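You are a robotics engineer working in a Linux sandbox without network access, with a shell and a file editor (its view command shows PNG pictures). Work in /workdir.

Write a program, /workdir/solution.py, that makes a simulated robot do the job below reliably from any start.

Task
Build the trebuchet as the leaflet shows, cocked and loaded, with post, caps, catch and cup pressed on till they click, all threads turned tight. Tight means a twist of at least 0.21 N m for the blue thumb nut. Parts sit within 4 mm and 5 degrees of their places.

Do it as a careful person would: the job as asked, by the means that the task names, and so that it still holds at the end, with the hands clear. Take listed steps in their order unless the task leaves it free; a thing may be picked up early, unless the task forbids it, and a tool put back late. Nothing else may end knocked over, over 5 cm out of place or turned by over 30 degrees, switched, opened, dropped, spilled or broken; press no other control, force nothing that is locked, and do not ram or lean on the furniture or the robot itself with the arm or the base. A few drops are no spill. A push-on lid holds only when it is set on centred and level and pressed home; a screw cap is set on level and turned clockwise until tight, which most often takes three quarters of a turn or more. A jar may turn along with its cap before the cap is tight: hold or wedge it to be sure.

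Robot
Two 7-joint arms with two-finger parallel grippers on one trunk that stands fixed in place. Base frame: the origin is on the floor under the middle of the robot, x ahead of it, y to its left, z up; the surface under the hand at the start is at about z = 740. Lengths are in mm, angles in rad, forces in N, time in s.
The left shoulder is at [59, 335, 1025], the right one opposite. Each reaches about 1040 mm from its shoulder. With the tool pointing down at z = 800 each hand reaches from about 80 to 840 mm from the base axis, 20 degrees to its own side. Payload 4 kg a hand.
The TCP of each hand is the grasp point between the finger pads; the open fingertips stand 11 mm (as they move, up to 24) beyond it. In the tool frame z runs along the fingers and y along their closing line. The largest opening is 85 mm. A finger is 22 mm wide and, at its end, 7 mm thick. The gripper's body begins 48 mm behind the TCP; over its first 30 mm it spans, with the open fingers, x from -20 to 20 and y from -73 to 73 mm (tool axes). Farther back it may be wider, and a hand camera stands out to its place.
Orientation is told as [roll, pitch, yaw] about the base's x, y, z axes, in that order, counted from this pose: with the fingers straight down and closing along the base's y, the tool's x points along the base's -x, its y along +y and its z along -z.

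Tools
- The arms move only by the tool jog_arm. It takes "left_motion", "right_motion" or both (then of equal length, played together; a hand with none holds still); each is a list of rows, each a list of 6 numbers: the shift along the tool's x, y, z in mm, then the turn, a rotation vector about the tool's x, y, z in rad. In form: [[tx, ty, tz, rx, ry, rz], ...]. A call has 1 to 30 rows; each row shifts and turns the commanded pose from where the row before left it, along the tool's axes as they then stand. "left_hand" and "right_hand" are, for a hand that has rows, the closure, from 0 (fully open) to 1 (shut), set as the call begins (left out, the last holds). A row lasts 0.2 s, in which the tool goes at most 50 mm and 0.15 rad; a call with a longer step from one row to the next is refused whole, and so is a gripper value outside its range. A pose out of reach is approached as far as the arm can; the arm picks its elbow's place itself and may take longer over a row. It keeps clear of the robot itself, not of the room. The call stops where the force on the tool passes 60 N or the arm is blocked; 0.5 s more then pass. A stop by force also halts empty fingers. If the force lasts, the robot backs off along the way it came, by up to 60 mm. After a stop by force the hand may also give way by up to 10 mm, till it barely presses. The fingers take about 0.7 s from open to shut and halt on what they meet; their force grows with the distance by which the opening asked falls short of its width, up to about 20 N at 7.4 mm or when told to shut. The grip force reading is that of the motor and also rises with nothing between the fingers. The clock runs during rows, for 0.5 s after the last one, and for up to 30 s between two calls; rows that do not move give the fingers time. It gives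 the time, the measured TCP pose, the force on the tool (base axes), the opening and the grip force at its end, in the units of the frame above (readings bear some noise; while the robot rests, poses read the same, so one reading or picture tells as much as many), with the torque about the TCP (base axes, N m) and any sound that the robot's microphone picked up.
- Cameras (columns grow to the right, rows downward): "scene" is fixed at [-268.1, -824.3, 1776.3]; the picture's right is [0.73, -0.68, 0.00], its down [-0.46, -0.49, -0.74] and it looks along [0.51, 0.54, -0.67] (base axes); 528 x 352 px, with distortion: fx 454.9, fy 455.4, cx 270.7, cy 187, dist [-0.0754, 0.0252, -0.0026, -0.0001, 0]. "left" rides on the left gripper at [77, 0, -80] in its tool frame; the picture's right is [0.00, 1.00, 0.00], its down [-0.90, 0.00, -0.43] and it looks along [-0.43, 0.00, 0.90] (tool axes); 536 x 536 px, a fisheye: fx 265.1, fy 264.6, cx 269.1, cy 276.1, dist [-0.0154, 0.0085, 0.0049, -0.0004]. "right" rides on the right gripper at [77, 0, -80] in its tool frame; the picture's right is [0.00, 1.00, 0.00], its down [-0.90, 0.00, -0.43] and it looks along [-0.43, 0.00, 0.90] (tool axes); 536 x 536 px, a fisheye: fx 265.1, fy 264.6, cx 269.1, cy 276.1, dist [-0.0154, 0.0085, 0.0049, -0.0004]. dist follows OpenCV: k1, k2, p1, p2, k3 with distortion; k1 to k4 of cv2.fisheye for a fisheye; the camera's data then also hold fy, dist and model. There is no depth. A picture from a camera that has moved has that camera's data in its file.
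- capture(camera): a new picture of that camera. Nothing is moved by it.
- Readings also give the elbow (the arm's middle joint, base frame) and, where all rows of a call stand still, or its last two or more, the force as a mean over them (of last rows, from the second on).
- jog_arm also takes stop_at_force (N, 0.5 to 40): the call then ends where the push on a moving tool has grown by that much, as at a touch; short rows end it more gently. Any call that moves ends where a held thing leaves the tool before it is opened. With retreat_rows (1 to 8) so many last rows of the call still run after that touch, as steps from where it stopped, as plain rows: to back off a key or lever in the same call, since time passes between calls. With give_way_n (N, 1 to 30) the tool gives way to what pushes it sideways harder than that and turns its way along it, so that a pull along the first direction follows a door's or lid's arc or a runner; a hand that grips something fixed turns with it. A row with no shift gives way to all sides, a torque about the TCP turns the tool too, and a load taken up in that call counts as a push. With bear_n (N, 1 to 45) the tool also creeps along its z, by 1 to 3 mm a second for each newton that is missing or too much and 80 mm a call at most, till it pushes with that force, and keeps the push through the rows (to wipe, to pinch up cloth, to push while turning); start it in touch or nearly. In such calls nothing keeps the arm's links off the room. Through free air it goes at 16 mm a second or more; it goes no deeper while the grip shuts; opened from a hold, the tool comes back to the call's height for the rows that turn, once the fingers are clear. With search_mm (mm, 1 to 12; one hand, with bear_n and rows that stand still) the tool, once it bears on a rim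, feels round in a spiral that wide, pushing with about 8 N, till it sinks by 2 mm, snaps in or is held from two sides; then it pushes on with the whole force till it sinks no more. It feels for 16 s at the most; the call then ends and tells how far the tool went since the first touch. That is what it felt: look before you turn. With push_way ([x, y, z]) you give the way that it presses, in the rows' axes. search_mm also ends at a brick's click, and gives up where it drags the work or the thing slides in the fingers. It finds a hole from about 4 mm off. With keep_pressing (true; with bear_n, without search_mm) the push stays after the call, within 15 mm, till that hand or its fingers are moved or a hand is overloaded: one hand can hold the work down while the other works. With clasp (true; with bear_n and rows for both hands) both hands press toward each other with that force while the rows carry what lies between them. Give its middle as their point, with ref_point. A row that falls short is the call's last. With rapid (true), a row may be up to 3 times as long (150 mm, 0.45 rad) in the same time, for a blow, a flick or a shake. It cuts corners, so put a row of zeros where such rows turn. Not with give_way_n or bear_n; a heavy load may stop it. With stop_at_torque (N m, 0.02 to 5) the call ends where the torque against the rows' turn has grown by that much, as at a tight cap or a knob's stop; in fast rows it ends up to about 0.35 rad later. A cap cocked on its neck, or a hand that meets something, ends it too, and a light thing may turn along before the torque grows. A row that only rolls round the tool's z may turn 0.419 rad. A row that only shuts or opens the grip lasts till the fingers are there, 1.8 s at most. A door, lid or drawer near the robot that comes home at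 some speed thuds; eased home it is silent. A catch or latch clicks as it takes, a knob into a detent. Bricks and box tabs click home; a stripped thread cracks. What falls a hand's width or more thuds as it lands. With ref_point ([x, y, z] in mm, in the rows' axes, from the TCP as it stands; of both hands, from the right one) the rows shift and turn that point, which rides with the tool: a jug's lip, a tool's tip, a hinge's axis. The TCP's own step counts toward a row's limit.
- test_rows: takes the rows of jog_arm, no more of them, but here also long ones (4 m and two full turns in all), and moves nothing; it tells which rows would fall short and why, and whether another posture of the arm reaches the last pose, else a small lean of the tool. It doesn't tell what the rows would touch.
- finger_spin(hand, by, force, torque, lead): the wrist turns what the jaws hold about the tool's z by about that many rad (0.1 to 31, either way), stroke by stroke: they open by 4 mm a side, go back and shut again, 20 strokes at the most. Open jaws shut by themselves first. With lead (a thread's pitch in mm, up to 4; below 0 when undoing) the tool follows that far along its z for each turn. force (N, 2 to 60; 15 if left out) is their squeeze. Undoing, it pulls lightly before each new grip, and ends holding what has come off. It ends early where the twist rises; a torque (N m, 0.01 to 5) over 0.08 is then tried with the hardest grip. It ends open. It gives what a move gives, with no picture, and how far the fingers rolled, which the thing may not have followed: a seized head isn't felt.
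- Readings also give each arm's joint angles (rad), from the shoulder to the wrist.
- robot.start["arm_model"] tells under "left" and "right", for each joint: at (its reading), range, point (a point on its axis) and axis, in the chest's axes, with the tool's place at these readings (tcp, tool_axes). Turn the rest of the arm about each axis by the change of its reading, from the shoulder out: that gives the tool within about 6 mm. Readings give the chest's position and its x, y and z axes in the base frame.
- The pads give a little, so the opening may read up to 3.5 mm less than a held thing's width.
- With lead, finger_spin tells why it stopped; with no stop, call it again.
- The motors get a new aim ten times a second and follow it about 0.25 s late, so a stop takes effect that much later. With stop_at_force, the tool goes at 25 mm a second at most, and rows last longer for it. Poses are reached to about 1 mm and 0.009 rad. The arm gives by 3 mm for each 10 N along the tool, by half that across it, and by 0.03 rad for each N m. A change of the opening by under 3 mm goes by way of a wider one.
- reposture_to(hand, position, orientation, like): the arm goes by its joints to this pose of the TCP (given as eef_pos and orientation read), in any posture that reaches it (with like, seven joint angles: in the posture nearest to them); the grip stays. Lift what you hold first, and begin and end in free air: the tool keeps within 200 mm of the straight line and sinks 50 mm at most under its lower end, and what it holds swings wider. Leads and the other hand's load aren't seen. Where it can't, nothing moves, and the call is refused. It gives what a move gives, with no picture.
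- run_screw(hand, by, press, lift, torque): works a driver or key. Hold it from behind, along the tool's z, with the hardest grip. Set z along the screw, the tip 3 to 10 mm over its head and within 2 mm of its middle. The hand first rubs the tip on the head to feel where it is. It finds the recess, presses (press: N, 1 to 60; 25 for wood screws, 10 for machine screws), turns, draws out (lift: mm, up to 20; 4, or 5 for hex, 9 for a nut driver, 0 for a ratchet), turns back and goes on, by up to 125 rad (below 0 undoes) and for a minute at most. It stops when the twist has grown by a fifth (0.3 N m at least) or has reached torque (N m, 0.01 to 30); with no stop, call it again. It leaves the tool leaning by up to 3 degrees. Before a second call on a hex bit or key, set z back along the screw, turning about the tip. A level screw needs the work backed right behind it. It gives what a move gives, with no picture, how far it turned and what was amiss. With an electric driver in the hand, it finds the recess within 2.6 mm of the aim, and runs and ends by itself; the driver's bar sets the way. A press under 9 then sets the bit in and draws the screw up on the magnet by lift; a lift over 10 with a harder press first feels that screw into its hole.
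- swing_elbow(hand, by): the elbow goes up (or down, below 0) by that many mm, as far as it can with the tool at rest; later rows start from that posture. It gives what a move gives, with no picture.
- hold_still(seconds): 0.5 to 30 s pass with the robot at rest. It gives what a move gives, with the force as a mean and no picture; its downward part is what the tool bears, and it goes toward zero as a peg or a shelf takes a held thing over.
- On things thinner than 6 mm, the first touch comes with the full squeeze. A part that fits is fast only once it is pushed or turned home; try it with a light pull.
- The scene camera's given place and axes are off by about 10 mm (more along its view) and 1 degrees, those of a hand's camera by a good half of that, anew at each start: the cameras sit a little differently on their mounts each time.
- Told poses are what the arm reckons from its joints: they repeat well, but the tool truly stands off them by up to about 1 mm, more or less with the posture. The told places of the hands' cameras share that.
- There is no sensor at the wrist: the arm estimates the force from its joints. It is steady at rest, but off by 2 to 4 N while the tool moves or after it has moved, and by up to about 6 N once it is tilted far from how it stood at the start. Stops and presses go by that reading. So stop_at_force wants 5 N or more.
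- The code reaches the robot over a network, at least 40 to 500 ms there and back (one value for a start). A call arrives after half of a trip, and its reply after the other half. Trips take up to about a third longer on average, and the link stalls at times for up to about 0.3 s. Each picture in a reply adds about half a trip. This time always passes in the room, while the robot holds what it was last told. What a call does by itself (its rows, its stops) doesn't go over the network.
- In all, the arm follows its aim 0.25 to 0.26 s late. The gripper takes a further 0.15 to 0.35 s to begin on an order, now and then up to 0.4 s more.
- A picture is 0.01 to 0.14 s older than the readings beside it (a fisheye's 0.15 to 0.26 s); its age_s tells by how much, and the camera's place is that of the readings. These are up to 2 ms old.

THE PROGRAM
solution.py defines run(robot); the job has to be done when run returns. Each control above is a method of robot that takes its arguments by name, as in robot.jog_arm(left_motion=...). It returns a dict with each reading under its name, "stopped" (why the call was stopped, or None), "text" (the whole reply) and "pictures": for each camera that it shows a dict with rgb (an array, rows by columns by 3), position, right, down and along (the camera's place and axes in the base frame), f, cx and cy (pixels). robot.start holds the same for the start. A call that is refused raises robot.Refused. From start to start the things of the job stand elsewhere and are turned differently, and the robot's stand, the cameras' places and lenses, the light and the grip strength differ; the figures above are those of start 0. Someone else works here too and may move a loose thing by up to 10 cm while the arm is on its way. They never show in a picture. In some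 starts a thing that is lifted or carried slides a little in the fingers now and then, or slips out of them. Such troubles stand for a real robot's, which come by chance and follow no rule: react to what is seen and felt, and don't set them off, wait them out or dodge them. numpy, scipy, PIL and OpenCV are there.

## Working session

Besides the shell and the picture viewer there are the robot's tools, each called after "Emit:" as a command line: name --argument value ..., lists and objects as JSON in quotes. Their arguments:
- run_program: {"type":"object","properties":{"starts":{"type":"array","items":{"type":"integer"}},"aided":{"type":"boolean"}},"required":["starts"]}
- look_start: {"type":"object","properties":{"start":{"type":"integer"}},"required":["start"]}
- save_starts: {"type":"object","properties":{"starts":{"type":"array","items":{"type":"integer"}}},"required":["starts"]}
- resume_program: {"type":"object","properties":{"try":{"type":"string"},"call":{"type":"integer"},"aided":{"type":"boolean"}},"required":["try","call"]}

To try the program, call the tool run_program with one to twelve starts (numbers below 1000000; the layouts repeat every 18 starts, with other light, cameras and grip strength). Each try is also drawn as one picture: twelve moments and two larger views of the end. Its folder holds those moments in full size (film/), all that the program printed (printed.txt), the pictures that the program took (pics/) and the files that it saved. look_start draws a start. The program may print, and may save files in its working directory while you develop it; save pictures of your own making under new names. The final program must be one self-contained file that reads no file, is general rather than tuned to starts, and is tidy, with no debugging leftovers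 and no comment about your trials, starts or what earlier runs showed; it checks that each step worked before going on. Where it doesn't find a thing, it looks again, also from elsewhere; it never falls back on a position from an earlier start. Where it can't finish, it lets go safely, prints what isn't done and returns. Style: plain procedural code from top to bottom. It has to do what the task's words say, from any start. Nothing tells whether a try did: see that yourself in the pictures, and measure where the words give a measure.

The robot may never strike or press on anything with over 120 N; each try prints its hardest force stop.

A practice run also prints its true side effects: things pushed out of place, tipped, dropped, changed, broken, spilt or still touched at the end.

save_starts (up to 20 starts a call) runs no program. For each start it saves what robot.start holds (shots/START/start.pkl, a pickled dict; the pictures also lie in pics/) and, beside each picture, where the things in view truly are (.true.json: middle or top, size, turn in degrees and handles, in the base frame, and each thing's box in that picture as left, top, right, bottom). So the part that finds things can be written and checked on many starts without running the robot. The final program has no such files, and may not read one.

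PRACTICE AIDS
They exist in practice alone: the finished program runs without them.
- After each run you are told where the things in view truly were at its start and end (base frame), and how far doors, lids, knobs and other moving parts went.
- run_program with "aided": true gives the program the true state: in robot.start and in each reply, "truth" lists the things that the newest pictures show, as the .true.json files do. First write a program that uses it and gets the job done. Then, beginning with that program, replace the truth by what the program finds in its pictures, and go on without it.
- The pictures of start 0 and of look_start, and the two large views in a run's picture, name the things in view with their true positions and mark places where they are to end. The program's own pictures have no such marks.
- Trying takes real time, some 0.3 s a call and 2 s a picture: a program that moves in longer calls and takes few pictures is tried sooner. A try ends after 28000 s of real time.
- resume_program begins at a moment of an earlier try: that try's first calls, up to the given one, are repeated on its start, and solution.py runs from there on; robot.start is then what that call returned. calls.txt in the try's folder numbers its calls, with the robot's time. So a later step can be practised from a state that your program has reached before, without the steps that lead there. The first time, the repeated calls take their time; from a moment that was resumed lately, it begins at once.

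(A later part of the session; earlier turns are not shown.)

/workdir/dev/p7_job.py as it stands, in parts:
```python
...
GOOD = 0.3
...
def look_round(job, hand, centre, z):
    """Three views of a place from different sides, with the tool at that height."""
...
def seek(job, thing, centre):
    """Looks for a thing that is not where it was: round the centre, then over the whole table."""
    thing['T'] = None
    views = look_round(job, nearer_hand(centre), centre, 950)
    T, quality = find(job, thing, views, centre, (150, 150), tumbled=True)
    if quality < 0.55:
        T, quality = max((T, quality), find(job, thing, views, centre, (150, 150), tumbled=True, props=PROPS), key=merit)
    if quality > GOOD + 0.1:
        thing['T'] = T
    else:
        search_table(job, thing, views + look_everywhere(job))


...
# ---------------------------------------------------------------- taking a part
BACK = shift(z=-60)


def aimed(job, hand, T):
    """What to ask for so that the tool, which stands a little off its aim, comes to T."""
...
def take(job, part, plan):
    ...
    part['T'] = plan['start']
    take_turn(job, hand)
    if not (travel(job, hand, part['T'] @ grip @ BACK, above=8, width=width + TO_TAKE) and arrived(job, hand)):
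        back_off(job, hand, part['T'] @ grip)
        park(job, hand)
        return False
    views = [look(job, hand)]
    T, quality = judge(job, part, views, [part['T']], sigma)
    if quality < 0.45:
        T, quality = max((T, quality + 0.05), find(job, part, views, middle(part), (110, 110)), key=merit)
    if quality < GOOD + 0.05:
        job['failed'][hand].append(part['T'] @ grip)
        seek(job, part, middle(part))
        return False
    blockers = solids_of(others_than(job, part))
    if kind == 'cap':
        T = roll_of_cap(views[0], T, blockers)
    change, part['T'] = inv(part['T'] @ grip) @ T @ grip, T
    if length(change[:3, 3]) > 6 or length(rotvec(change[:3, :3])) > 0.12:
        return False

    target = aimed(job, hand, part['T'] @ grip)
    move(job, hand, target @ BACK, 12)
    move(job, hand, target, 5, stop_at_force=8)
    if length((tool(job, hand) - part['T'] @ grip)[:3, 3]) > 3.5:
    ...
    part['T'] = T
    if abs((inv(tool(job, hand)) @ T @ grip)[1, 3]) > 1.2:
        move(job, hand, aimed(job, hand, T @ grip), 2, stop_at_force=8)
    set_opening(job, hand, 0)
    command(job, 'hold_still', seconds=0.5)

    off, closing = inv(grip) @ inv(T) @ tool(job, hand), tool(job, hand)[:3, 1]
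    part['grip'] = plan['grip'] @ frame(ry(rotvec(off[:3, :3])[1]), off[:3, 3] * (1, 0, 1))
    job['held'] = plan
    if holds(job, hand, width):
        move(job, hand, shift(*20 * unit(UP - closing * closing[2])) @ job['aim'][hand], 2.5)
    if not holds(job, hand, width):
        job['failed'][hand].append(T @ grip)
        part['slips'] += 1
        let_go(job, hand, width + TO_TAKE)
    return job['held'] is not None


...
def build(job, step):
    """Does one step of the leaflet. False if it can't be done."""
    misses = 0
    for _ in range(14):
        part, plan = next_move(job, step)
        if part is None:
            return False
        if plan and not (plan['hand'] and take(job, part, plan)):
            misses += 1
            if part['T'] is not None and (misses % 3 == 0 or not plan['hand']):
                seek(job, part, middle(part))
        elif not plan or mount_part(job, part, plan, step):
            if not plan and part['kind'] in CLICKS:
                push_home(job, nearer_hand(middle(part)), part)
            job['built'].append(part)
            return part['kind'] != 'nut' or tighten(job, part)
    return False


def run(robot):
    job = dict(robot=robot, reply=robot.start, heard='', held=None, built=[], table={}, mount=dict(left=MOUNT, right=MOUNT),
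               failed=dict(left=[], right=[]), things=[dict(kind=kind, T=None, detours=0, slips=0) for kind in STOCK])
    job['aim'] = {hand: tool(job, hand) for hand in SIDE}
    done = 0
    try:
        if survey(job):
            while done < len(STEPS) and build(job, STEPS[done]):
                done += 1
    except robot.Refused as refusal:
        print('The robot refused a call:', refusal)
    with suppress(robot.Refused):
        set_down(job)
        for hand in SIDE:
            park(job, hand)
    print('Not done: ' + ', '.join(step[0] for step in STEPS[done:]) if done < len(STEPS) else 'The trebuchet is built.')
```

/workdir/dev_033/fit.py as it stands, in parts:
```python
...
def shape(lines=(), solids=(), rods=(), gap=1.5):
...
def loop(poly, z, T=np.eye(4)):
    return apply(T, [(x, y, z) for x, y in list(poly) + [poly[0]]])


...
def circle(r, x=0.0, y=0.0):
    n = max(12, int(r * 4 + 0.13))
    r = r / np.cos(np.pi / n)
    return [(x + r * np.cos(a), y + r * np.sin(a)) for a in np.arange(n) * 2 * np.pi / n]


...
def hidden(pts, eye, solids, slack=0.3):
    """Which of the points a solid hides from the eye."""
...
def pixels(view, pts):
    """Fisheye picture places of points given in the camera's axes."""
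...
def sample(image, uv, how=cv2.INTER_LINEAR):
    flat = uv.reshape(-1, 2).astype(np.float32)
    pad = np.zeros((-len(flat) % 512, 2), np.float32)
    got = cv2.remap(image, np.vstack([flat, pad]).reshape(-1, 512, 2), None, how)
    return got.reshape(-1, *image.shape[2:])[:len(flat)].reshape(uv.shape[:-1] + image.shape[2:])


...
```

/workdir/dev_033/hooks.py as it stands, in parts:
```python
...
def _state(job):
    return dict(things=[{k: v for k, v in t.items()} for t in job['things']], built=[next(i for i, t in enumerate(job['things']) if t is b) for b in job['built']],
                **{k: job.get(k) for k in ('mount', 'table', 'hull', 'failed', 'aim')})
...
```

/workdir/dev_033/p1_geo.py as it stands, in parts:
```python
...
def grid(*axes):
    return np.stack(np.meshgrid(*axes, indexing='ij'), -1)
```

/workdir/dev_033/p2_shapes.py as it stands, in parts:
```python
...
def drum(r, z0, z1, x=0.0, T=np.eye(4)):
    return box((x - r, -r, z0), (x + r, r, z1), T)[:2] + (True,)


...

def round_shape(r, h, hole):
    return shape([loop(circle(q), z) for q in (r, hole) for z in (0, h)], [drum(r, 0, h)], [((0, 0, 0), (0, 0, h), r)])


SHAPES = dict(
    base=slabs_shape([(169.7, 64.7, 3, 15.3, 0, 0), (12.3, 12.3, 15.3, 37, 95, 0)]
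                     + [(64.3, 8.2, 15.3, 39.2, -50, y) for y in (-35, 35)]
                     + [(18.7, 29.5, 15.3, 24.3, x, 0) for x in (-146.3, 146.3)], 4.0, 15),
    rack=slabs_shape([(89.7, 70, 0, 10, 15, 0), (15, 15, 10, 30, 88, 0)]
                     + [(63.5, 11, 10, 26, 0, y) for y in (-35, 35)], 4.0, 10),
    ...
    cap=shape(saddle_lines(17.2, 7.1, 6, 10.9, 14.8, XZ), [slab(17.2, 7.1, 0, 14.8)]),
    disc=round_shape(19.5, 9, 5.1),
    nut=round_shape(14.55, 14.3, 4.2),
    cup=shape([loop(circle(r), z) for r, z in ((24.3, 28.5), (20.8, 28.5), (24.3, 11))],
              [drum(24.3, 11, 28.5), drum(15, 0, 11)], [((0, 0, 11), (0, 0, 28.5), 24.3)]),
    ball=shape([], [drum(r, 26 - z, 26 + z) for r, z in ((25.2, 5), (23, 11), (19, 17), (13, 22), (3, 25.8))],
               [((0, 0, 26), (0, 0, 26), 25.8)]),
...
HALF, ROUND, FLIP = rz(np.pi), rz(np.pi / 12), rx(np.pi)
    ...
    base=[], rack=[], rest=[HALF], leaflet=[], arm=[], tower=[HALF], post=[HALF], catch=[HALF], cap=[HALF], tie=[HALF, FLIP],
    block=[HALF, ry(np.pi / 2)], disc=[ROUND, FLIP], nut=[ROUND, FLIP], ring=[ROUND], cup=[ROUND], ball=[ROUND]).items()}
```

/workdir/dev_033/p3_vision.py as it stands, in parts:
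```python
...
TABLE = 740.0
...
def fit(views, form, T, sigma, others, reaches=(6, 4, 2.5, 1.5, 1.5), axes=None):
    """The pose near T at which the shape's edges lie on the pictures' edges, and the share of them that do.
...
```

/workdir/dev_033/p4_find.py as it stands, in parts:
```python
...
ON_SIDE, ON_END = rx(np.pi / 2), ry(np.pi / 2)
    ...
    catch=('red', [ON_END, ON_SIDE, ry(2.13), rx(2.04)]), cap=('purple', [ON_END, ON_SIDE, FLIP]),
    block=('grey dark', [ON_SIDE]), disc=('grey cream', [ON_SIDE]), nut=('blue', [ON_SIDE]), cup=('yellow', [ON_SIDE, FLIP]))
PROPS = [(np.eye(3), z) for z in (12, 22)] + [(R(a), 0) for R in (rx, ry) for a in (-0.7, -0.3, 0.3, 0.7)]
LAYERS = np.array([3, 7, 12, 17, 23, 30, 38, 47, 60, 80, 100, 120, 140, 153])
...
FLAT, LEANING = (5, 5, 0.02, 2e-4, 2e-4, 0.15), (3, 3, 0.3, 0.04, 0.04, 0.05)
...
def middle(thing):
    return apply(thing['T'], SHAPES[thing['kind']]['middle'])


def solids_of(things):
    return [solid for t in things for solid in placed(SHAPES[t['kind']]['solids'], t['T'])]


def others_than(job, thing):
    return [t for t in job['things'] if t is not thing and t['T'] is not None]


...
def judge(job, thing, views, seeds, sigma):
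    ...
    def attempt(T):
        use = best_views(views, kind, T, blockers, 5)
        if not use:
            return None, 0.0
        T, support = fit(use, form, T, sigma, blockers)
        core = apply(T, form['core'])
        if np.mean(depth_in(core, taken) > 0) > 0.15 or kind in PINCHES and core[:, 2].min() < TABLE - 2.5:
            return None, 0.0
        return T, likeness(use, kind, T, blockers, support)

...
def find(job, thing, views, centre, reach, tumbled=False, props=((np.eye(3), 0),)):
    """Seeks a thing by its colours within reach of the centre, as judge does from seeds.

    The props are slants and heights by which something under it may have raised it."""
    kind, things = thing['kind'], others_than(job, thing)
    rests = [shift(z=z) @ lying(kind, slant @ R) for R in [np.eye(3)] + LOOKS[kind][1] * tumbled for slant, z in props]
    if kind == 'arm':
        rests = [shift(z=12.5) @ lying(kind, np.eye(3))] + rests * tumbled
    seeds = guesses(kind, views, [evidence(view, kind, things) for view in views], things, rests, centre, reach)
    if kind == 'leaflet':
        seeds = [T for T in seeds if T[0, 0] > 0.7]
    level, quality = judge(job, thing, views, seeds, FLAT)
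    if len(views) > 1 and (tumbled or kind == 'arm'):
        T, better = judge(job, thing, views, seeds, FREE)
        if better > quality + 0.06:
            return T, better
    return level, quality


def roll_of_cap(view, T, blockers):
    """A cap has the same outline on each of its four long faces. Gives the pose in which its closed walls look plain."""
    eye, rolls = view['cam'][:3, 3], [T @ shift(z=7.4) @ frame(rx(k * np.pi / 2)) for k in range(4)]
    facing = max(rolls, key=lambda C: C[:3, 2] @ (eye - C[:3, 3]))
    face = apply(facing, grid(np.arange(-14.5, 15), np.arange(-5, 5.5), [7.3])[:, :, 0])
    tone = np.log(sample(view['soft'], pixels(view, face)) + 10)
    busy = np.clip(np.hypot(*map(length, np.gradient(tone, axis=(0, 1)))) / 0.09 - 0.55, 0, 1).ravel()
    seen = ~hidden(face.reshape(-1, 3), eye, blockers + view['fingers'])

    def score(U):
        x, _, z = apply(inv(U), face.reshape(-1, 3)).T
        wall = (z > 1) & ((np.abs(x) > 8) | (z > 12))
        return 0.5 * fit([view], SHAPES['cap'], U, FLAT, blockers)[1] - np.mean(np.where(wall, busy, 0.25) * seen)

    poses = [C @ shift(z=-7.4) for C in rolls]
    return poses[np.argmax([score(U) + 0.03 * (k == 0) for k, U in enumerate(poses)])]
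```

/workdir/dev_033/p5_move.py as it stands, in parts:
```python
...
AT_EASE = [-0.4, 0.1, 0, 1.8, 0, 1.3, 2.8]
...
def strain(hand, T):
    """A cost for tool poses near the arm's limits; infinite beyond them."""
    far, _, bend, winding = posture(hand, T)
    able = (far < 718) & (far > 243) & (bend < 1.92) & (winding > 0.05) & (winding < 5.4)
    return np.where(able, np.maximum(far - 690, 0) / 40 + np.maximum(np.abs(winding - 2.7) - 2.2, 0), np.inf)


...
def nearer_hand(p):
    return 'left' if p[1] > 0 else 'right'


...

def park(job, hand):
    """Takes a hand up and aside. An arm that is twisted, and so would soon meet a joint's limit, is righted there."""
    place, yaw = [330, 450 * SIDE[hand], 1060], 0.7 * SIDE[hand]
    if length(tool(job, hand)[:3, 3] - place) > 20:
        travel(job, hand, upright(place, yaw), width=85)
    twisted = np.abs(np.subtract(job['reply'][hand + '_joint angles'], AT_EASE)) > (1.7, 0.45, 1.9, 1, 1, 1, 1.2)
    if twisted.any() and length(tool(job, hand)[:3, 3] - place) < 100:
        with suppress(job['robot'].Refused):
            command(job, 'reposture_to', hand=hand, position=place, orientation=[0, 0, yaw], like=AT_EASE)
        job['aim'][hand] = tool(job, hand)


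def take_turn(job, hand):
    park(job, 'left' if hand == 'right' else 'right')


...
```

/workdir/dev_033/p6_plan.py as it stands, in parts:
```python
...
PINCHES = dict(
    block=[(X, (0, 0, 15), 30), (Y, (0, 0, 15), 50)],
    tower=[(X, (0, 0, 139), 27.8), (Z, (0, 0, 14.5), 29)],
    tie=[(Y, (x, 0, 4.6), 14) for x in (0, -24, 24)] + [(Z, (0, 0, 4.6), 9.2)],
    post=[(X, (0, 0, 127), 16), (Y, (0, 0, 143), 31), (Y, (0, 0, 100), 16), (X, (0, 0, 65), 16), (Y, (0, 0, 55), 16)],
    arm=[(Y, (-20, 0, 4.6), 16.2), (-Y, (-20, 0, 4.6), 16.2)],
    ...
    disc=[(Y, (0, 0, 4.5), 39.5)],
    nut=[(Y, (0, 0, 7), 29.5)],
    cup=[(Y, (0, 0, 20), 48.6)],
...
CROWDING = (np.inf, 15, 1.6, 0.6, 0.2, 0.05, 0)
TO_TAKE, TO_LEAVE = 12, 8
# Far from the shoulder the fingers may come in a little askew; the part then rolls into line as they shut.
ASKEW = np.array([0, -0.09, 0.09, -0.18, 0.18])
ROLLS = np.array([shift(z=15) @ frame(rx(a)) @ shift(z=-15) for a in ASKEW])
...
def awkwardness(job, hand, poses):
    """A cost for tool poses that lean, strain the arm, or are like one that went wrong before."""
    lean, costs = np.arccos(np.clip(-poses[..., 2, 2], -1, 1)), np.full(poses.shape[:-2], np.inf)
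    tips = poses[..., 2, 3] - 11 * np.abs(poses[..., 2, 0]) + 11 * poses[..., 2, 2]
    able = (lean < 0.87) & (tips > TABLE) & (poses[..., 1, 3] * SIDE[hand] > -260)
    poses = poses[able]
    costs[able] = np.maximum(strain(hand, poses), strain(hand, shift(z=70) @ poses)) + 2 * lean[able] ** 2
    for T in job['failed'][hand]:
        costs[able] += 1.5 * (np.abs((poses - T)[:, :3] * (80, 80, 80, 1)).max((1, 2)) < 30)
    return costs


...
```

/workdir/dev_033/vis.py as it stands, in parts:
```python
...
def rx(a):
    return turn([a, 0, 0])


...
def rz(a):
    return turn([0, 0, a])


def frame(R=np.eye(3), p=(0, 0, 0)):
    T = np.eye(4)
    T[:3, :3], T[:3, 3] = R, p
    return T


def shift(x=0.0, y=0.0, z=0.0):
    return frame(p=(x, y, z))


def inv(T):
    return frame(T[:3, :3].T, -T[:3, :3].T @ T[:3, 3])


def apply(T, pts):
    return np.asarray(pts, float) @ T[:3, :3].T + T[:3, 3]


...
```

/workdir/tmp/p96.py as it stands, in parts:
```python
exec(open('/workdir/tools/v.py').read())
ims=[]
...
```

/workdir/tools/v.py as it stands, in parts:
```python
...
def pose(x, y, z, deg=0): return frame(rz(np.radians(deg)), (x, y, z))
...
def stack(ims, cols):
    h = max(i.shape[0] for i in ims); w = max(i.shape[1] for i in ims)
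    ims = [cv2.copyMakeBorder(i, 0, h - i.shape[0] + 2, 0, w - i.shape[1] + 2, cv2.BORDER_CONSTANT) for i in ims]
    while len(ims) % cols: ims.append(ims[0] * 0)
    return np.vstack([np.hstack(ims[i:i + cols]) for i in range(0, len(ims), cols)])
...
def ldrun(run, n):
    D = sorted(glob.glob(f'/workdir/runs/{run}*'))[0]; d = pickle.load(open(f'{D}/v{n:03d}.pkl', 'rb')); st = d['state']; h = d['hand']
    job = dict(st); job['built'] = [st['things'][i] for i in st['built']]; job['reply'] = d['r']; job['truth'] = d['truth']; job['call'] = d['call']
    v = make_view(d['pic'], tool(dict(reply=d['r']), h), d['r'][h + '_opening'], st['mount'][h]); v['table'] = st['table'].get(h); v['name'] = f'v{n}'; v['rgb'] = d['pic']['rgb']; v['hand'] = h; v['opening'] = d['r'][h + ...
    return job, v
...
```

View /workdir/tmp/a.png

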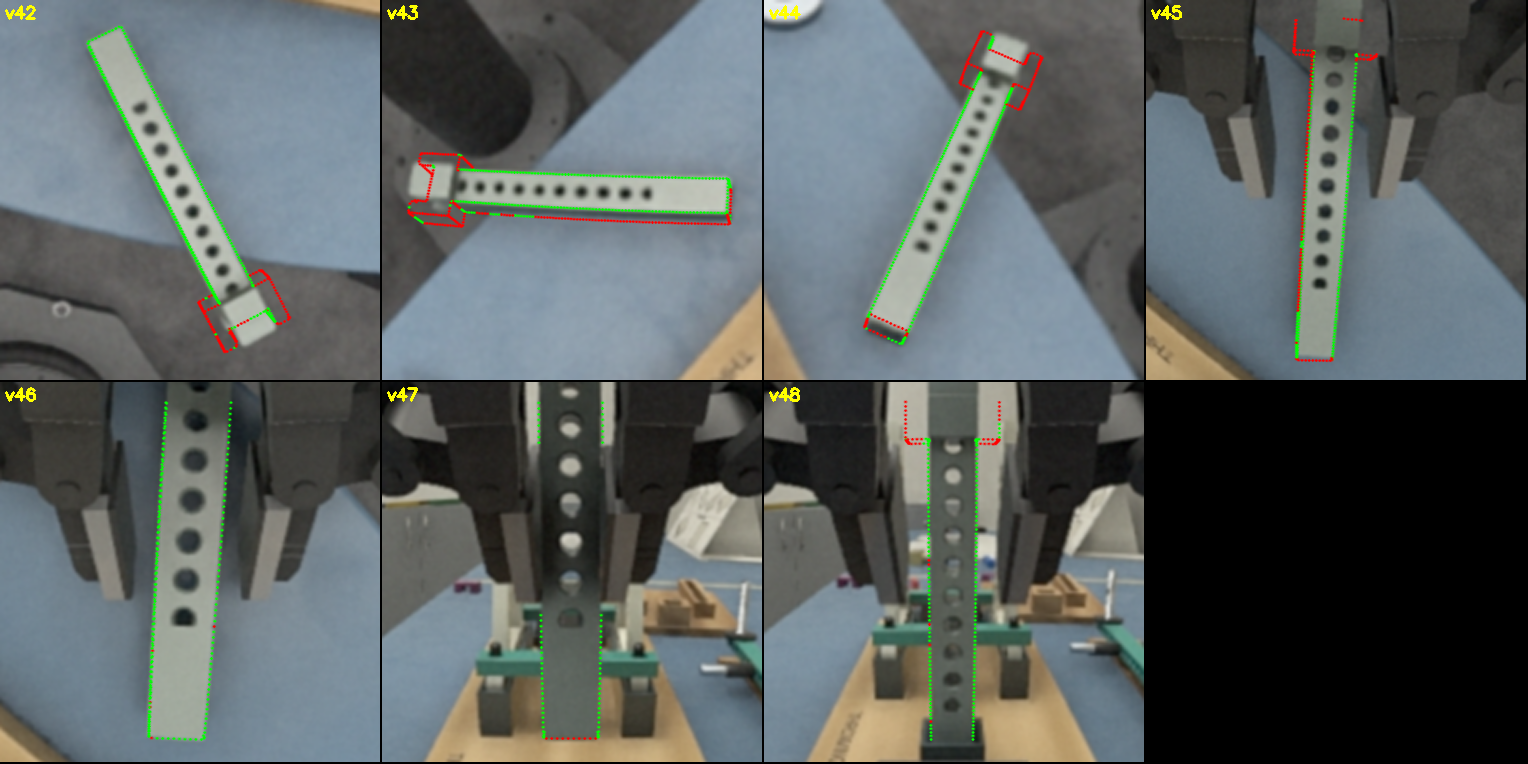

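```bash
cd /workdir; cat > tmp/n95.py <<'E'
exec(open('/workdir/tools/v.py').read())
ims=[]
def crop(view,p,h=45,size=300):
    c=np.round(pixels(view,np.array(p,float))).astype(int)
    im=cv2.copyMakeBorder(view['rgb'][...,::-1],300,300,300,300,cv2.BORDER_CONSTANT)[300+c[1]-h:300+c[1]+h,300+c[0]-h:300+c[0]+h]
    im=cv2.resize((255*(im/255.)**0.7).astype(np.uint8),(size,size),interpolation=cv2.INTER_CUBIC)[::-1,::-1].copy(); cv2.putText(im,view['name'],(5,18),0,0.55,(0,255,255),2); return im
for n,p in ((102,(551,-425,747)),(103,(551,-425,747)),(110,(464,-101,747)),(111,(464,-101,747)),(112,(464,-101,747)),(113,None),(114,(597,39,952)),(115,(597,39,952))):
    job,view=ldrun('033_start95',n); ims.append(crop(view,p or apply(view['tool'],(0,0,15))))
for n,p in ((98,None),(99,(556,66,954)),(100,(556,66,954)),(101,(556,66,947))):
    job,view=ldrun('033_start91',n); ims.append(crop(view,p or apply(view['tool'],(0,0,15))))
cv2.imwrite('tmp/a.png',stack(ims,4))
E
python3 tmp/n95.py
```

```text
(no output)
```

View /workdir/tmp/a.png

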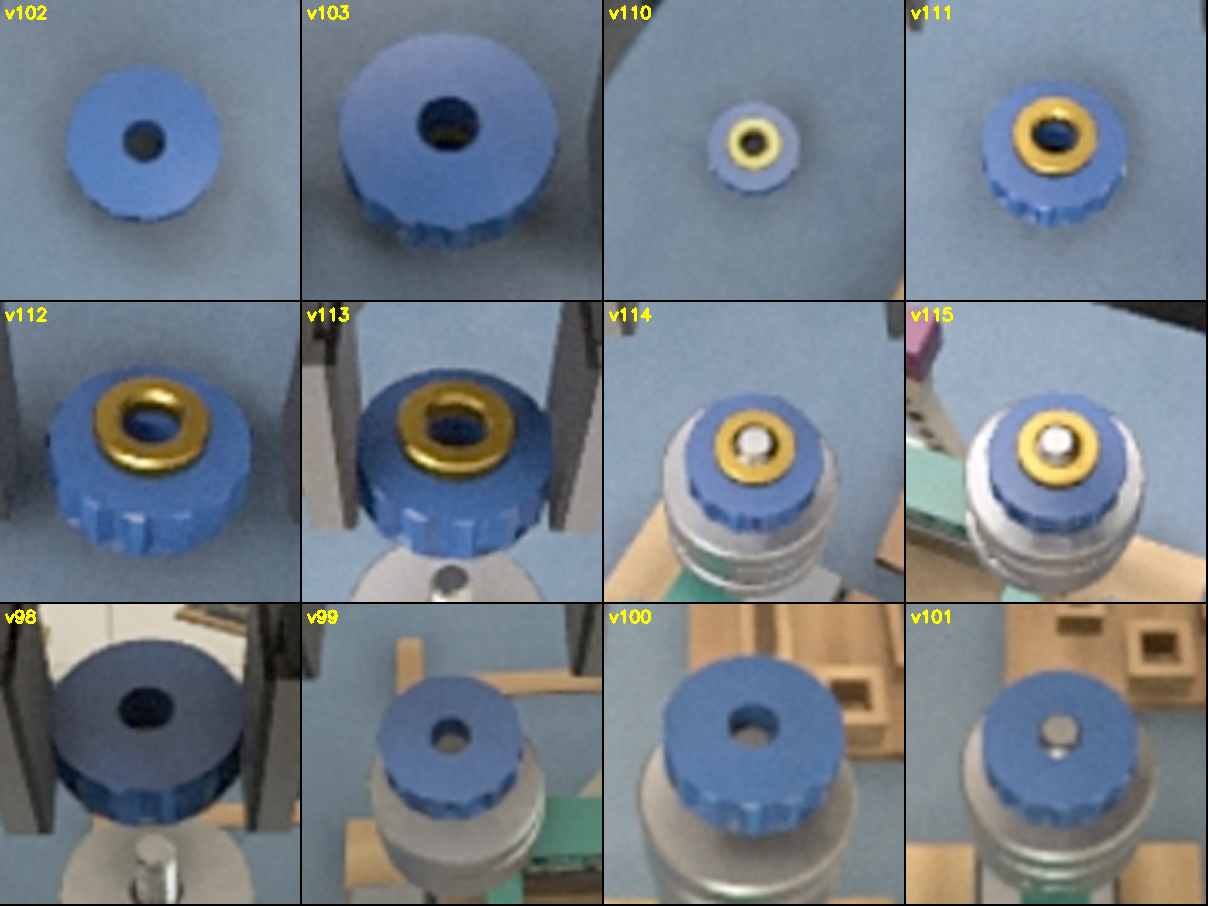

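```bash
cd /workdir; cat > tmp/nfit.py <<'E'
exec(open('/workdir/tools/v.py').read())
def nut(r=14.55,h=14.3,hb=3.5,rb=8.2,hole=4.2,hole0=4.4):
    return shape([loop(circle(q), z) for q, z in ((r, hb), (r, h), (hole, h), (rb, 0.6), (hole0, 0))], [drum(r, hb, h), drum(rb, 0, hb)], [((0, 0, hb), (0, 0, h), r)])
F=[ldrun('033_start95',n)[1] for n in (108,109,110,111,112)]; U=[ldrun('033_start95',n)[1] for n in (102,103)]; U2=[ldrun('033_start91',n)[1] for n in (96,97)]
def sc(**p):
    f=nut(**p); h=p.get('h',14.3)
    return [fit(F,f,frame(FLIP,(464.4,-101.5,740+h)),FLAT,[])[1], fit(U,f,pose(551.5,-425.4,740),FLAT,[])[1], fit(U2,f,pose(501,-243,740),FLAT,[])[1]]
for k,vals in dict(hb=(2.5,3,3.5,4,4.5),rb=(7.2,7.6,8,8.4),h=(13.7,14,14.3,14.6),r=(14.3,14.55,14.8),hole0=(4,4.4,4.8)).items():
    print(k,[(v,np.round(sc(**{k:v}),2).tolist()) for v in vals])
print('old',[fit(U,SHAPES['nut'],pose(551.5,-425.4,740),FLAT,[])[1], fit(U2,SHAPES['nut'],pose(501,-243,740),FLAT,[])[1]])
E
python3 tmp/nfit.py; for r in 030 032 033; do cat runs/${r}_*/log.txt; done | grep -A1 "judge [a-z]* 1 1 q0\.[0-4]" | grep -B1 -E "judge [a-z]+ 1 ([2-9]|10|0) " | grep "1 1 q" | awk '{print $5, $8}' | sort | tr '\n' ';'
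```

```text
hb [(2.5, [0.81, 0.77, 0.8]), (3, [0.86, 0.78, 0.85]), (3.5, [0.86, 0.8, 0.86]), (4, [0.85, 0.82, 0.89]), (4.5, [0.84, 0.83, 0.88])]
rb [(7.2, [0.72, 0.8, 0.86]), (7.6, [0.8, 0.8, 0.86]), (8, [0.85, 0.8, 0.86]), (8.4, [0.86, 0.8, 0.86])]
h [(13.7, [0.86, 0.79, 0.86]), (14, [0.86, 0.79, 0.87]), (14.3, [0.86, 0.8, 0.86]), (14.6, [0.86, 0.8, 0.86])]
r [(14.3, [0.86, 0.69, 0.81]), (14.55, [0.86, 0.8, 0.86]), (14.8, [0.83, 0.78, 0.83])]
hole0 [(4, [0.85, 0.8, 0.86]), (4.4, [0.86, 0.8, 0.86]), (4.8, [0.85, 0.8, 0.86])]
old [0.7680315166890992, 0.7079221198620069]
arm q0.30;arm q0.34;arm q0.35;arm q0.39;arm q0.43;arm q0.43;arm q0.44;arm q0.45;ball q0.17;block q0.00;block q0.00;block q0.00;block q0.00;block q0.23;cap q0.00;cap q0.04;cap q0.07;cap q0.07;cap q0.36;catch q0.24;cup q0.01;disc q0.08;disc q0.09;nut q0.03;nut q0.22;nut q0.23;nut q0.24;nut q0.29;post q0.27;post q0.41;post q0.42;post q0.43;post q0.45;tie q0.00;
```

```bash
cd /workdir; cat > tmp/ed.py <<'E'
def sub(p, a, b, n=1):
    p = '/workdir/dev/' + p; s = open(p).read(); assert s.count(a) == n, (p, a, s.count(a)); open(p, 'w').write(s.replace(a, b))
E
python3 - <<'E'
exec(open('/workdir/tmp/ed.py').read())
# nut with its boss
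sub('p2_shapes.py', '''def round_shape(r, h, hole):
    return shape([loop(circle(q), z) for q in (r, hole) for z in (0, h)], [drum(r, 0, h)], [((0, 0, 0), (0, 0, h), r)])
''', '''def round_shape(rims, r, z0, z1, foot=()):
    return shape([loop(circle(q), z) for q, z in rims + [(r, z0), (r, z1)]], [drum(r, z0, z1), *foot],
                 [((0, 0, z0), (0, 0, z1), r)])
''')
sub('p2_shapes.py', '''    disc=round_shape(19.5, 9, 5.1),
    nut=round_shape(14.55, 14.3, 4.2),
    cup=shape([loop(circle(r), z) for r, z in ((24.3, 28.5), (20.8, 28.5), (24.3, 11))],
              [drum(24.3, 11, 28.5), drum(15, 0, 11)], [((0, 0, 11), (0, 0, 28.5), 24.3)]),
''', '''    disc=round_shape([(5.1, 0), (5.1, 9)], 19.5, 0, 9),
    nut=round_shape([(4.4, 0), (8.25, 0.6), (4.2, 14.3)], 14.55, 3.9, 14.3, [drum(8.25, 0, 3.9)]),
    cup=round_shape([(20.8, 28.5)], 24.3, 11, 28.5, [drum(15, 0, 11)]),
''')
sub('p2_shapes.py', "nut=[ROUND, FLIP]", "nut=[ROUND]")
sub('p4_find.py', "block=('grey dark', [ON_SIDE]), disc=('grey cream', [ON_SIDE]), nut=('blue', [ON_SIDE]), cup=('yellow', [ON_SIDE, FLIP]))",
    "block=('grey dark', [ON_SIDE]), disc=('grey cream', [ON_SIDE]),\n    nut=('blue', [ON_SIDE, FLIP]), cup=('yellow', [ON_SIDE, FLIP]))")
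sub('p6_plan.py', "nut=[(Y, (0, 0, 7), 29.5)]", "nut=[(Y, (0, 0, 8), 29.5)]")
# post twins
sub('p4_find.py', "kind in PINCHES and core[:, 2].min() < TABLE - 2.5:", "kind in PINCHES and np.percentile(core[:, 2], 10) < TABLE - 2.5:")
sub('p4_find.py', '''        seeds = [T for T in seeds if T[0, 0] > 0.7]
''', '''        seeds = [T for T in seeds if T[0, 0] > 0.7]
    if kind == 'post':
        seeds += [T @ frame(rz(np.pi / 2)) for T in seeds[:4]]
''')
# cap roll from several views
s = open('/workdir/dev/p4_find.py').read(); i = s.index('def roll_of_cap')
open('/workdir/dev/p4_find.py', 'w').write(s[:i] + '''def plainness(view, T, blockers):
    """How plain the view shows those walls of a cap at T that should be closed, plus the support of its edges."""
    eye, rolls = view['cam'][:3, 3], [T @ shift(z=7.4) @ frame(rx(k * np.pi / 2)) for k in range(4)]
    facing = max(rolls, key=lambda C: C[:3, 2] @ (eye - C[:3, 3]))
    face = apply(facing, grid(np.arange(-14.5, 15), np.arange(-5, 5.5), [7.3])[:, :, 0])
    tone = np.log(sample(view['soft'], pixels(view, face)) + 10)
    busy = np.clip(np.hypot(*map(length, np.gradient(tone, axis=(0, 1)))) / 0.09 - 0.55, 0, 1).ravel()
    seen = ~hidden(face.reshape(-1, 3), eye, blockers + view['fingers'])
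    x, _, z = apply(inv(T), face.reshape(-1, 3)).T
    wall = (z > 1) & ((np.abs(x) > 8) | (z > 12))
    return 0.5 * fit([view], SHAPES['cap'], T, FLAT, blockers)[1] - np.mean(np.where(wall, busy, 0.25) * seen)


def roll_of_cap(views, T, blockers):
    """A cap has the same outline on each of its four long faces. Gives the pose in which its closed walls look plain."""
    poses = [T @ shift(z=7.4) @ frame(rx(k * np.pi / 2)) @ shift(z=-7.4) for k in range(4)]
    return poses[np.argmax([sum(plainness(view, U, blockers) for view in views) + 0.03 * (U is poses[0]) for U in poses])]


''')
# twisted arm
sub('p5_move.py', '''def park(job, hand):
    """Takes a hand up and aside. An arm that is twisted, and so would soon meet a joint's limit, is righted there."""
''', '''def twisted(job, hand, slack):
    return np.any(np.abs(np.subtract(job['reply'][hand + '_joint angles'], AT_EASE)) > slack)


def park(job, hand):
    """Takes a hand up and aside. An arm that is twisted, and so would soon meet a joint's limit, is righted there."""
''')
sub('p5_move.py', '''    twisted = np.abs(np.subtract(job['reply'][hand + '_joint angles'], AT_EASE)) > (1.7, 0.45, 1.9, 1, 1, 1, 1.2)
    if twisted.any() and length''', '''    if twisted(job, hand, (0.9, 0.45, 0.9, 1, 1, 1, 1.2)) and length''')
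sub('p5_move.py', '''    park(job, 'left' if hand == 'right' else 'right')
''', '''    """Gets the other hand out of the way, and rights this one's arm if it has got twisted."""
    park(job, 'left' if hand == 'right' else 'right')
    if twisted(job, hand, (1.8, 1.4, 1.5, 2, 1.5, 2, 7)):
        park(job, hand)
''')
# planner
sub('p6_plan.py', '''    costs[able] = np.maximum(strain(hand, poses), strain(hand, shift(z=70) @ poses)) + 2 * lean[able] ** 2
    for T in job['failed'][hand]:
        costs[able] += 1.5 * (np.abs((poses - T)[:, :3] * (80, 80, 80, 1)).max((1, 2)) < 30)
    return costs
''', '''    failures = sum(np.abs((poses - T)[:, :3] * (80, 80, 80, 1)).max((1, 2)) < 30 for T in job['failed'][hand])
    strains = strain(hand, np.array([poses, shift(z=70) @ poses, poses @ BACK]))
    costs[able] = strains.max(0) + 2 * lean[able] ** 2 + 1.5 * failures ** 2
    return costs
''')
sub('p6_plan.py', "TO_TAKE, TO_LEAVE = 12, 8\n", "TO_TAKE, TO_LEAVE = 12, 8\nBACK = shift(z=-60)\n")
sub('p7_job.py', "BACK = shift(z=-60)\n\n\n", "")
# take: no single-view search
sub('p7_job.py', '''    if quality < 0.45:
        T, quality = max((T, quality + 0.05), find(job, part, views, middle(part), (110, 110)), key=merit)
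    if quality < GOOD + 0.05:
''', '''    if quality < (GOOD if part['views'] else 0.45):
''')
sub('p7_job.py', "T = roll_of_cap(views[0], T, blockers)", "T = roll_of_cap(views + part['views'], T, blockers)")
sub('p7_job.py', '''    thing['T'] = None
    views = look_round(job, nearer_hand(centre), centre, 950)
''', '''    thing['T'] = None
    views = thing['views'] = look_round(job, nearer_hand(centre), centre, 950)
''')
sub('p7_job.py', "    job['held'] = plan\n", "    job['held'], part['views'] = plan, []\n")
sub('p7_job.py', "dict(kind=kind, T=None, detours=0, slips=0)", "dict(kind=kind, T=None, views=[], detours=0, slips=0)")
sub('p7_job.py', "for _ in range(14):", "for _ in range(24):")
sub('hooks.py', "things=[{k: v for k, v in t.items()} for t in job['things']]", "things=[dict(t, views=[]) for t in job['things']]")
E
cat dev/t_plan.py | cut -c1-200; cat tmp/cmp.py | cut -c1-200; ls tmp/*.txt
```

```text
exec(open('/workdir/tools/v.py').read())
import json
def layout(s):
    th = {}
    for c in ('scene', 'left', 'right'):
        for t in json.load(open(f'/workdir/shots/{s}/pics/000_{c}.true.json'))['things']: th[t['name'], tuple(t['centre'])] = t
    things = [dict(kind=k, T=T, detours=0, slips=0) for k, T in true_things(th.values())]
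    job = dict(things=things, built=[], failed=dict(left=[], right=[])); B = first(job, 'base')['T']
    tw = [t['T'] for t in things if t['kind'] == 'tower']
    things.append(dict(kind='rack', T=pose(*(tw[0] + tw[-1])[:2, 3] / 2, 740, yawof(tw[0])))); things.append(dict(kind='leaflet', T=pose(B[0, 3] + 210, B[1, 3], 740)))
    for k, p in (('nut', (B[0, 3] + 40, -470)), ('cup', (B[0, 3] - 60, -540))):
        if not any(t['kind'] == k for t in things): things.append(dict(kind=k, T=pose(*p, 740), detours=0, slips=0))
    job['hull'] = cv2.convexHull(np.array([middle(t)[:2] for t in things], np.float32)); return job
if __name__ == '__main__':
  for s in map(int, sys.argv[1:]):
    job = layout(s); B = first(job, 'base')['T']; out = []; t0 = time.time()
    for kind, place, on in STEPS:
        for _ in range(4):
            loose = [t for t in job['things'] if t['kind'] == kind and not any(t is b for b in job['built'])]
            if not loose: part = dict(kind=kind); job['things'].append(part); break
            plan, part = min([(plan_for(job, t, B @ place), t) for t in loose], key=lambda p: p[0]['cost'])
            if not plan['hand']: out.append(f'{kind} NONE!!!'); break
            P = plan['start'] @ plan['reach']; tipz = apply(plan['grip'], (0, 0, tip_reach(plan['width'])))[2]
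            out.append(f"{kind}{'' if plan['final'] else '>>'} {plan['hand'][0]}{plan['cost']:.1f} w{plan['width']:.0f} t{tipz:.0f}" + (f" L{np.degrees(np.arccos(-P[2, 2])):.0f}" if P[2, 2] > -0.99 el
            if plan['final']: break
            part['T'] = plan['goal']; part['detours'] += 1
        part['T'] = B @ place; job['built'].append(part)
    print(s, f'{time.time() - t0:.0f}s', '; '.join(out))
import re,sys
o=open(sys.argv[1]).read().strip().split('\n'); n=open(sys.argv[2]).read().strip().split('\n')
for a,b in zip(o,n):
    A=a.split(' ',2)[2].split('; '); B=b.split(' ',2)[2].split('; ')
    k=lambda x: re.sub(r' ([lr])[\d.]+',r' \1',x)
    ka,kb=[k(x) for x in A],[k(x) for x in B]
    print(a.split()[0],b.split()[1],' OLD',[x for x in A if k(x) not in kb],' NEW',[x for x in B if k(x) not in ka])
tmp/d1.txt
tmp/d2.txt
tmp/i0.txt
tmp/i1.txt
tmp/p0.txt
tmp/p1.txt
tmp/plan_new.txt
tmp/plan_old.txt
```

```bash
cd /workdir; python3 - <<'E'
exec(open('/workdir/tmp/ed.py').read())
sub('p7_job.py', '''        job['failed'][hand].append(part['T'] @ grip)
        seek(job, part, middle(part))
''', '''        if part['views']:
            job['failed'][hand].append(part['T'] @ grip)
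        seek(job, part, middle(part))
''')
E
cp tmp/plan_new.txt tmp/plan_old.txt; (python3 dev/t_plan.py 0 1 2 3 4 5 6 7 8 > tmp/p0.txt &  python3 dev/t_plan.py 9 10 11 12 13 14 15 16 17 > tmp/p1.txt; wait); cat tmp/p0.txt tmp/p1.txt > tmp/plan_new.txt; python3 tmp/cmp.py tmp/plan_old.txt tmp/plan_new.txt; cat dev/t_drop.py | cut -c1-220; cat dev/t_seek.py | cut -c1-220
```

```text
0 20s  OLD []  NEW []
1 11s  OLD ['nut r1.7 w30 t2']  NEW ['nut r1.4 w30 t4 L15']
2 12s  OLD ['nut r2.0 w30 t2']  NEW ['nut r1.5 w30 t4 L15']
3 10s  OLD []  NEW []
4 10s  OLD []  NEW []
5 11s  OLD ['nut r2.1 w30 t2']  NEW ['nut r1.9 w30 t4 L15']
6 12s  OLD ['nut r2.8 w30 t7 L30']  NEW ['nut r2.7 w30 t8 L30']
7 20s  OLD ['nut r2.0 w30 t2']  NEW ['nut r1.5 w30 t4 L15']
8 8s  OLD ['nut r2.7 w30 t7 L30']  NEW ['nut r2.6 w30 t8 L30']
9 11s  OLD []  NEW []
10 11s  OLD ['nut r4.9 w30 t5 L15']  NEW ['nut r4.8 w30 t6 L15']
11 9s  OLD ['nut r1.7 w30 t2']  NEW ['nut r1.4 w30 t4 L15']
12 8s  OLD []  NEW []
13 14s  OLD ['nut r2.0 w30 t5 L15']  NEW ['nut r1.5 w30 t4 L15']
14 13s  OLD []  NEW []
15 13s  OLD ['nut r2.0 w30 t5 L15']  NEW ['nut r1.5 w30 t4 L15']
16 12s  OLD ['nut r2.0 w30 t5 L15']  NEW ['nut r1.5 w30 t4 L15']
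17 13s  OLD ['nut r2.0 w30 t5 L15']  NEW ['nut r1.5 w30 t4 L15']
# t_drop.py KIND... : planner on parts lying in every rest at random spots, from real run states
exec(open('/workdir/tools/v.py').read())
import re
rng=np.random.default_rng(int(os.environ.get('SEED',0)))
runs=sorted(glob.glob('/workdir/runs/030*'))
for kind in sys.argv[1:]:
  for ri,R in enumerate([np.eye(3)]+LOOKS[kind][1]):
    if ri==0 and kind!='arm': continue
    for rep in range(int(os.environ.get('REPS',3))):
        d=runs[rng.integers(len(runs))]
        m=[re.search(r' v(\d+)\]',l) for l in open(d+'/log.txt') if f'TAKE {kind}' in l]
        if not m: continue
        job,v=ldrun(os.path.basename(d),int(m[0].group(1))+1); job['failed']=dict(left=[],right=[])
        step=STEPS[len(job['built'])]; goal=first(job,'base')['T']@step[1]
        part=min([t for t in unbuilt(job) if t['kind']==kind and t['T'] is not None],key=lambda t:length(middle(t)-v['tool'][:3,3]))
        land=terrain(job,part)
        for _ in range(300):
            f=rng.uniform(0,0.7); p=part['T'][:2,3]*(1-f)+goal[:2,3]*f+rng.normal(0,40+_/3,2)
            T=frame(rz(rng.uniform(0,6.28)),(*p,740))@lying(kind,R)
            if land[(1,)+cells_at(apply(T,SHAPES[kind]['skin']))].max()<742: break
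        else: print(kind,'no spot'); continue
        part['T']=T; out=[]; t0=time.time()
        for _ in range(5):
            plan=plan_for(job,part,goal)
            if not plan['hand']: out.append('NONE!!!'); break
            P=plan['start']@plan['reach']; Q=plan['goal']@plan['grip']
            out.append(f"{plan['hand'][0]}{plan['cost']:.1f} w{plan['width']:.0f} L{np.degrees(np.arccos(min(1,-P[2,2]))):.0f}/{np.degrees(np.arccos(min(1,-Q[2,2]))):.0f} ->t{np.degrees(tilt(kind,plan['goal'])):.0f}"+(''
            if plan['final']: break
            part['T']=plan['goal']; part['detours']+=1
        print(kind,f't{np.degrees(tilt(kind,T)):.0f}',ri,d[-2:],p.round(),f'{time.time()-t0:.0f}s','; '.join(out),flush=True)
exec(open('/workdir/tools/v.py').read())
import re
def seeks():
    for d in sorted(glob.glob('/workdir/runs/03[01]*')+glob.glob('/workdir/runs/03[2-9]*')):
        run=os.path.basename(d); n=0
        for l in open(d+'/log.txt'):
            m=re.search(r' v(\d+)\]\s+judge (\w+) 3 ',l)
            if m and m.group(2)!='base' and n<int(os.environ.get('N',9)) and not(run[-2:] in('54','55','59') and n>0): n+=1; yield run,int(m.group(1)),m.group(2)
S=[s for s in seeks() if len(sys.argv)<3 or any(k in s[0]+s[2] for k in sys.argv[2:])]
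for run,n,kind in S[int(sys.argv[1])::2]:
    job,v=ldrun(run,n); views=[ldrun(run,n-2)[1],ldrun(run,n-1)[1],v]
    c=[t for t in job['things'] if t['kind']==kind and t['T'] is None]
    if not c: continue
    centre=views[1]['tool'][:3,3]; out=''
    for props in ([(np.eye(3),0)],PROPS):
        t0=time.time(); T,q=find(job,c[0],views,centre,(150,150),True,props)
        tr=[t for t in job['truth'] if KIND.get(t['name'],('',))[0]==kind]
        e=terr(job,kind,T) if T is not None else None
        tl=min(tr,key=lambda t:length(t['centre']-apply(T,SHAPES[kind]['middle'])))['tilt'] if e is not None else None
        out+=f" | q{q:.2f} t{np.degrees(np.arccos(np.clip(T[2,2],-1,1))) if T is not None else 0:.0f}/{tl} e{length(e) if e is not None else -1:.1f} {time.time()-t0:.0f}s"
    print(run[2:].replace('start',''),n,kind,out,flush=True)
```

```bash
cd /workdir; python3 - <<'E'
exec(open('/workdir/tmp/ed.py').read())
sub('p6_plan.py', "nut=[(Y, (0, 0, 8), 29.5)]", "nut=[(Y, (0, 0, 7), 29.5)]")
E
sed -i 's/job = dict(st); job\[.built.\]/job = dict(st); [(t.setdefault("slips", 0), t.setdefault("views", [])) for t in st["things"]]; job["built"]/' tools/v.py
(python3 dev/t_plan.py 1 2 5 7 10 13 | grep -o "nut [^;]*" &  REPS=4 python3 dev/t_drop.py nut tower; wait)
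cat > tmp/roll.py <<'E'
exec(open('/workdir/tools/v.py').read())
def seekat(run,n,kind,more=()):
    job,v=ldrun(run,n); views=[ldrun(run,n-2)[1],ldrun(run,n-1)[1],v]
    c=[t for t in job['things'] if t['kind']==kind and t['T'] is None][0]; centre=views[1]['tool'][:3,3]; t0=time.time()
    T,q=find(job,c,views,centre,(150,150),True)
    if q<0.55: T,q=max((T,q),find(job,c,views,centre,(150,150),True,PROPS),key=merit)
    out=f'{run} {n} {kind} q{q:.2f} mid{apply(T,SHAPES[kind]["middle"])} z{T[:3,2]} y{T[:3,1]} {time.time()-t0:.0f}s'
    if kind=='cap':
        bl=solids_of(others_than(job,c)); out+=f' roll{roll_of_cap(views,T,bl)[:3,2]}'
        for m in more: w=ldrun(run,m)[1]; out+=f' | {m}: {roll_of_cap([w],T,bl)[:3,2]} {roll_of_cap(views+[w],T,bl)[:3,2]}'
    print(out,flush=True)
seekat('033_start96',44,'post'); seekat('033_start95',106,'nut'); seekat('033_start95',110,'nut'); seekat('033_start91',95,'nut')
seekat('033_start94',72,'cap',(73,74)); seekat('033_start98',93,'cap',(89,90,94,95,96,100)); seekat('033_start98',99,'cap',(89,90,94,95,96,100))
E
python3 tmp/roll.py
```

```text
nut t90 1 48 [ 652. -199.] 1s r8.6 w30 L45/45 ->t0>>; l1.0 w30 L0/0 ->t0
nut t90 1 48 [ 628. -135.] 5s r12.2 w30 L0/0 ->t90>>; r8.5 w30 L45/45 ->t0>>; l1.0 w30 L0/0 ->t0
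nut t180 2 42 [ 445. -306.] 5s r16.3 w30 L45/45 ->t90>>; l8.5 w30 L45/45 ->t0>>; l1.0 w30 L0/0 ->t0
nut t180 2 51 [ 462. -339.] 6s r16.7 w30 L45/45 ->t90>>; l9.0 w30 L45/45 ->t0>>; l1.4 w30 L0/0 ->t0
nut t180 2 45 [ 409. -553.] 5s r16.1 w30 L45/45 ->t90>>; l8.4 w30 L45/45 ->t0>>; l0.8 w30 L0/0 ->t0
nut t180 2 45 [ 421. -346.] 5s r16.1 w30 L45/45 ->t90>>; l8.4 w30 L45/45 ->t0>>; l0.8 w30 L0/0 ->t0
tower t90 1 44 [528. 527.] 1s l11.7 w29 L0/0 ->t90>>; r6.6 w28 L45/45 ->t0
tower t90 1 50 [415. 272.] 0s l7.9 w28 L45/45 ->t0
tower t90 1 41 [838. 311.] 1s l14.0 w28 L15/15 ->t90>>; l6.6 w28 L45/45 ->t0
tower t90 1 44 [483. 358.] 1s l8.2 w28 L45/45 ->t0
nut r1.5 w30 t2
nut r1.7 w30 t5 L15
nut r1.9 w30 t2
nut r1.7 w30 t5 L15
nut r4.5 w30 t5 L15
nut r1.7 w30 t5 L15
033_start96 44 post q0.73 mid[486.66  23.   748.01] z[-0.76 -0.65 -0.  ] y[-0. -0.  1.] 3s
033_start95 106 nut q0.61 mid[ 463.89 -102.47  744.92] z[0.09 0.14 0.99] y[-0.01  0.99 -0.14] 1s
033_start95 110 nut q0.76 mid[ 464.13 -101.19  743.65] z[ 0.03 -0.05  1.  ] y[0.   1.   0.04] 1s
033_start91 95 nut q0.82 mid[ 500.8  -243.05  747.15] z[ 0. -0.  1.] y[0. 1. 0.] 1s
033_start94 72 cap q0.69 mid[406.37 -61.89 747.1 ] z[-0.13 -0.99  0.  ] y[-0.  0.  1.] 1s roll[ 0. -0. -1.] | 73: [ 0. -0. -1.] [ 0. -0. -1.] | 74: [ 0. -0. -1.] [ 0. -0. -1.]
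033_start98 93 cap q0.59 mid[617.16 233.52 762.7 ] z[-0.  0.  1.] y[-0.87  0.5  -0.  ] 1s roll[-0.87  0.5  -0.  ] | 89: [ 0. -0. -1.] [-0.87  0.5  -0.  ] | 90: [ 0. -0. -1.] [-0.87  0.5  -0.  ] | 94: [-0.87  0.5  -0.  ] [-0.87  0.5  -0.  ] | 95: [ 0. -0. -1.] [-0.87  0.5  -0.  ] | 96: [-0.87  0.5  -0.  ] [-0.87  0.5  -0.  ] | 100: [ 0. -0. -1.] [-0.87  0.5  -0.  ]
033_start98 99 cap q0.60 mid[621.56 240.08 752.67] z[ 0.49  0.86 -0.11] y[-0.87  0.49 -0.05] 1s roll[ 0.49  0.86 -0.11] | 89: [-0.49 -0.86  0.11] [ 0.49  0.86 -0.11] | 90: [-0.49 -0.86  0.11] [ 0.49  0.86 -0.11] | 94: [-0.49 -0.86  0.11] [ 0.49  0.86 -0.11] | 95: [-0.49 -0.86  0.11] [ 0.49  0.86 -0.11] | 96: [-0.87  0.49 -0.05] [ 0.49  0.86 -0.11] | 100: [-0.49 -0.86  0.11] [ 0.49  0.86 -0.11]
```

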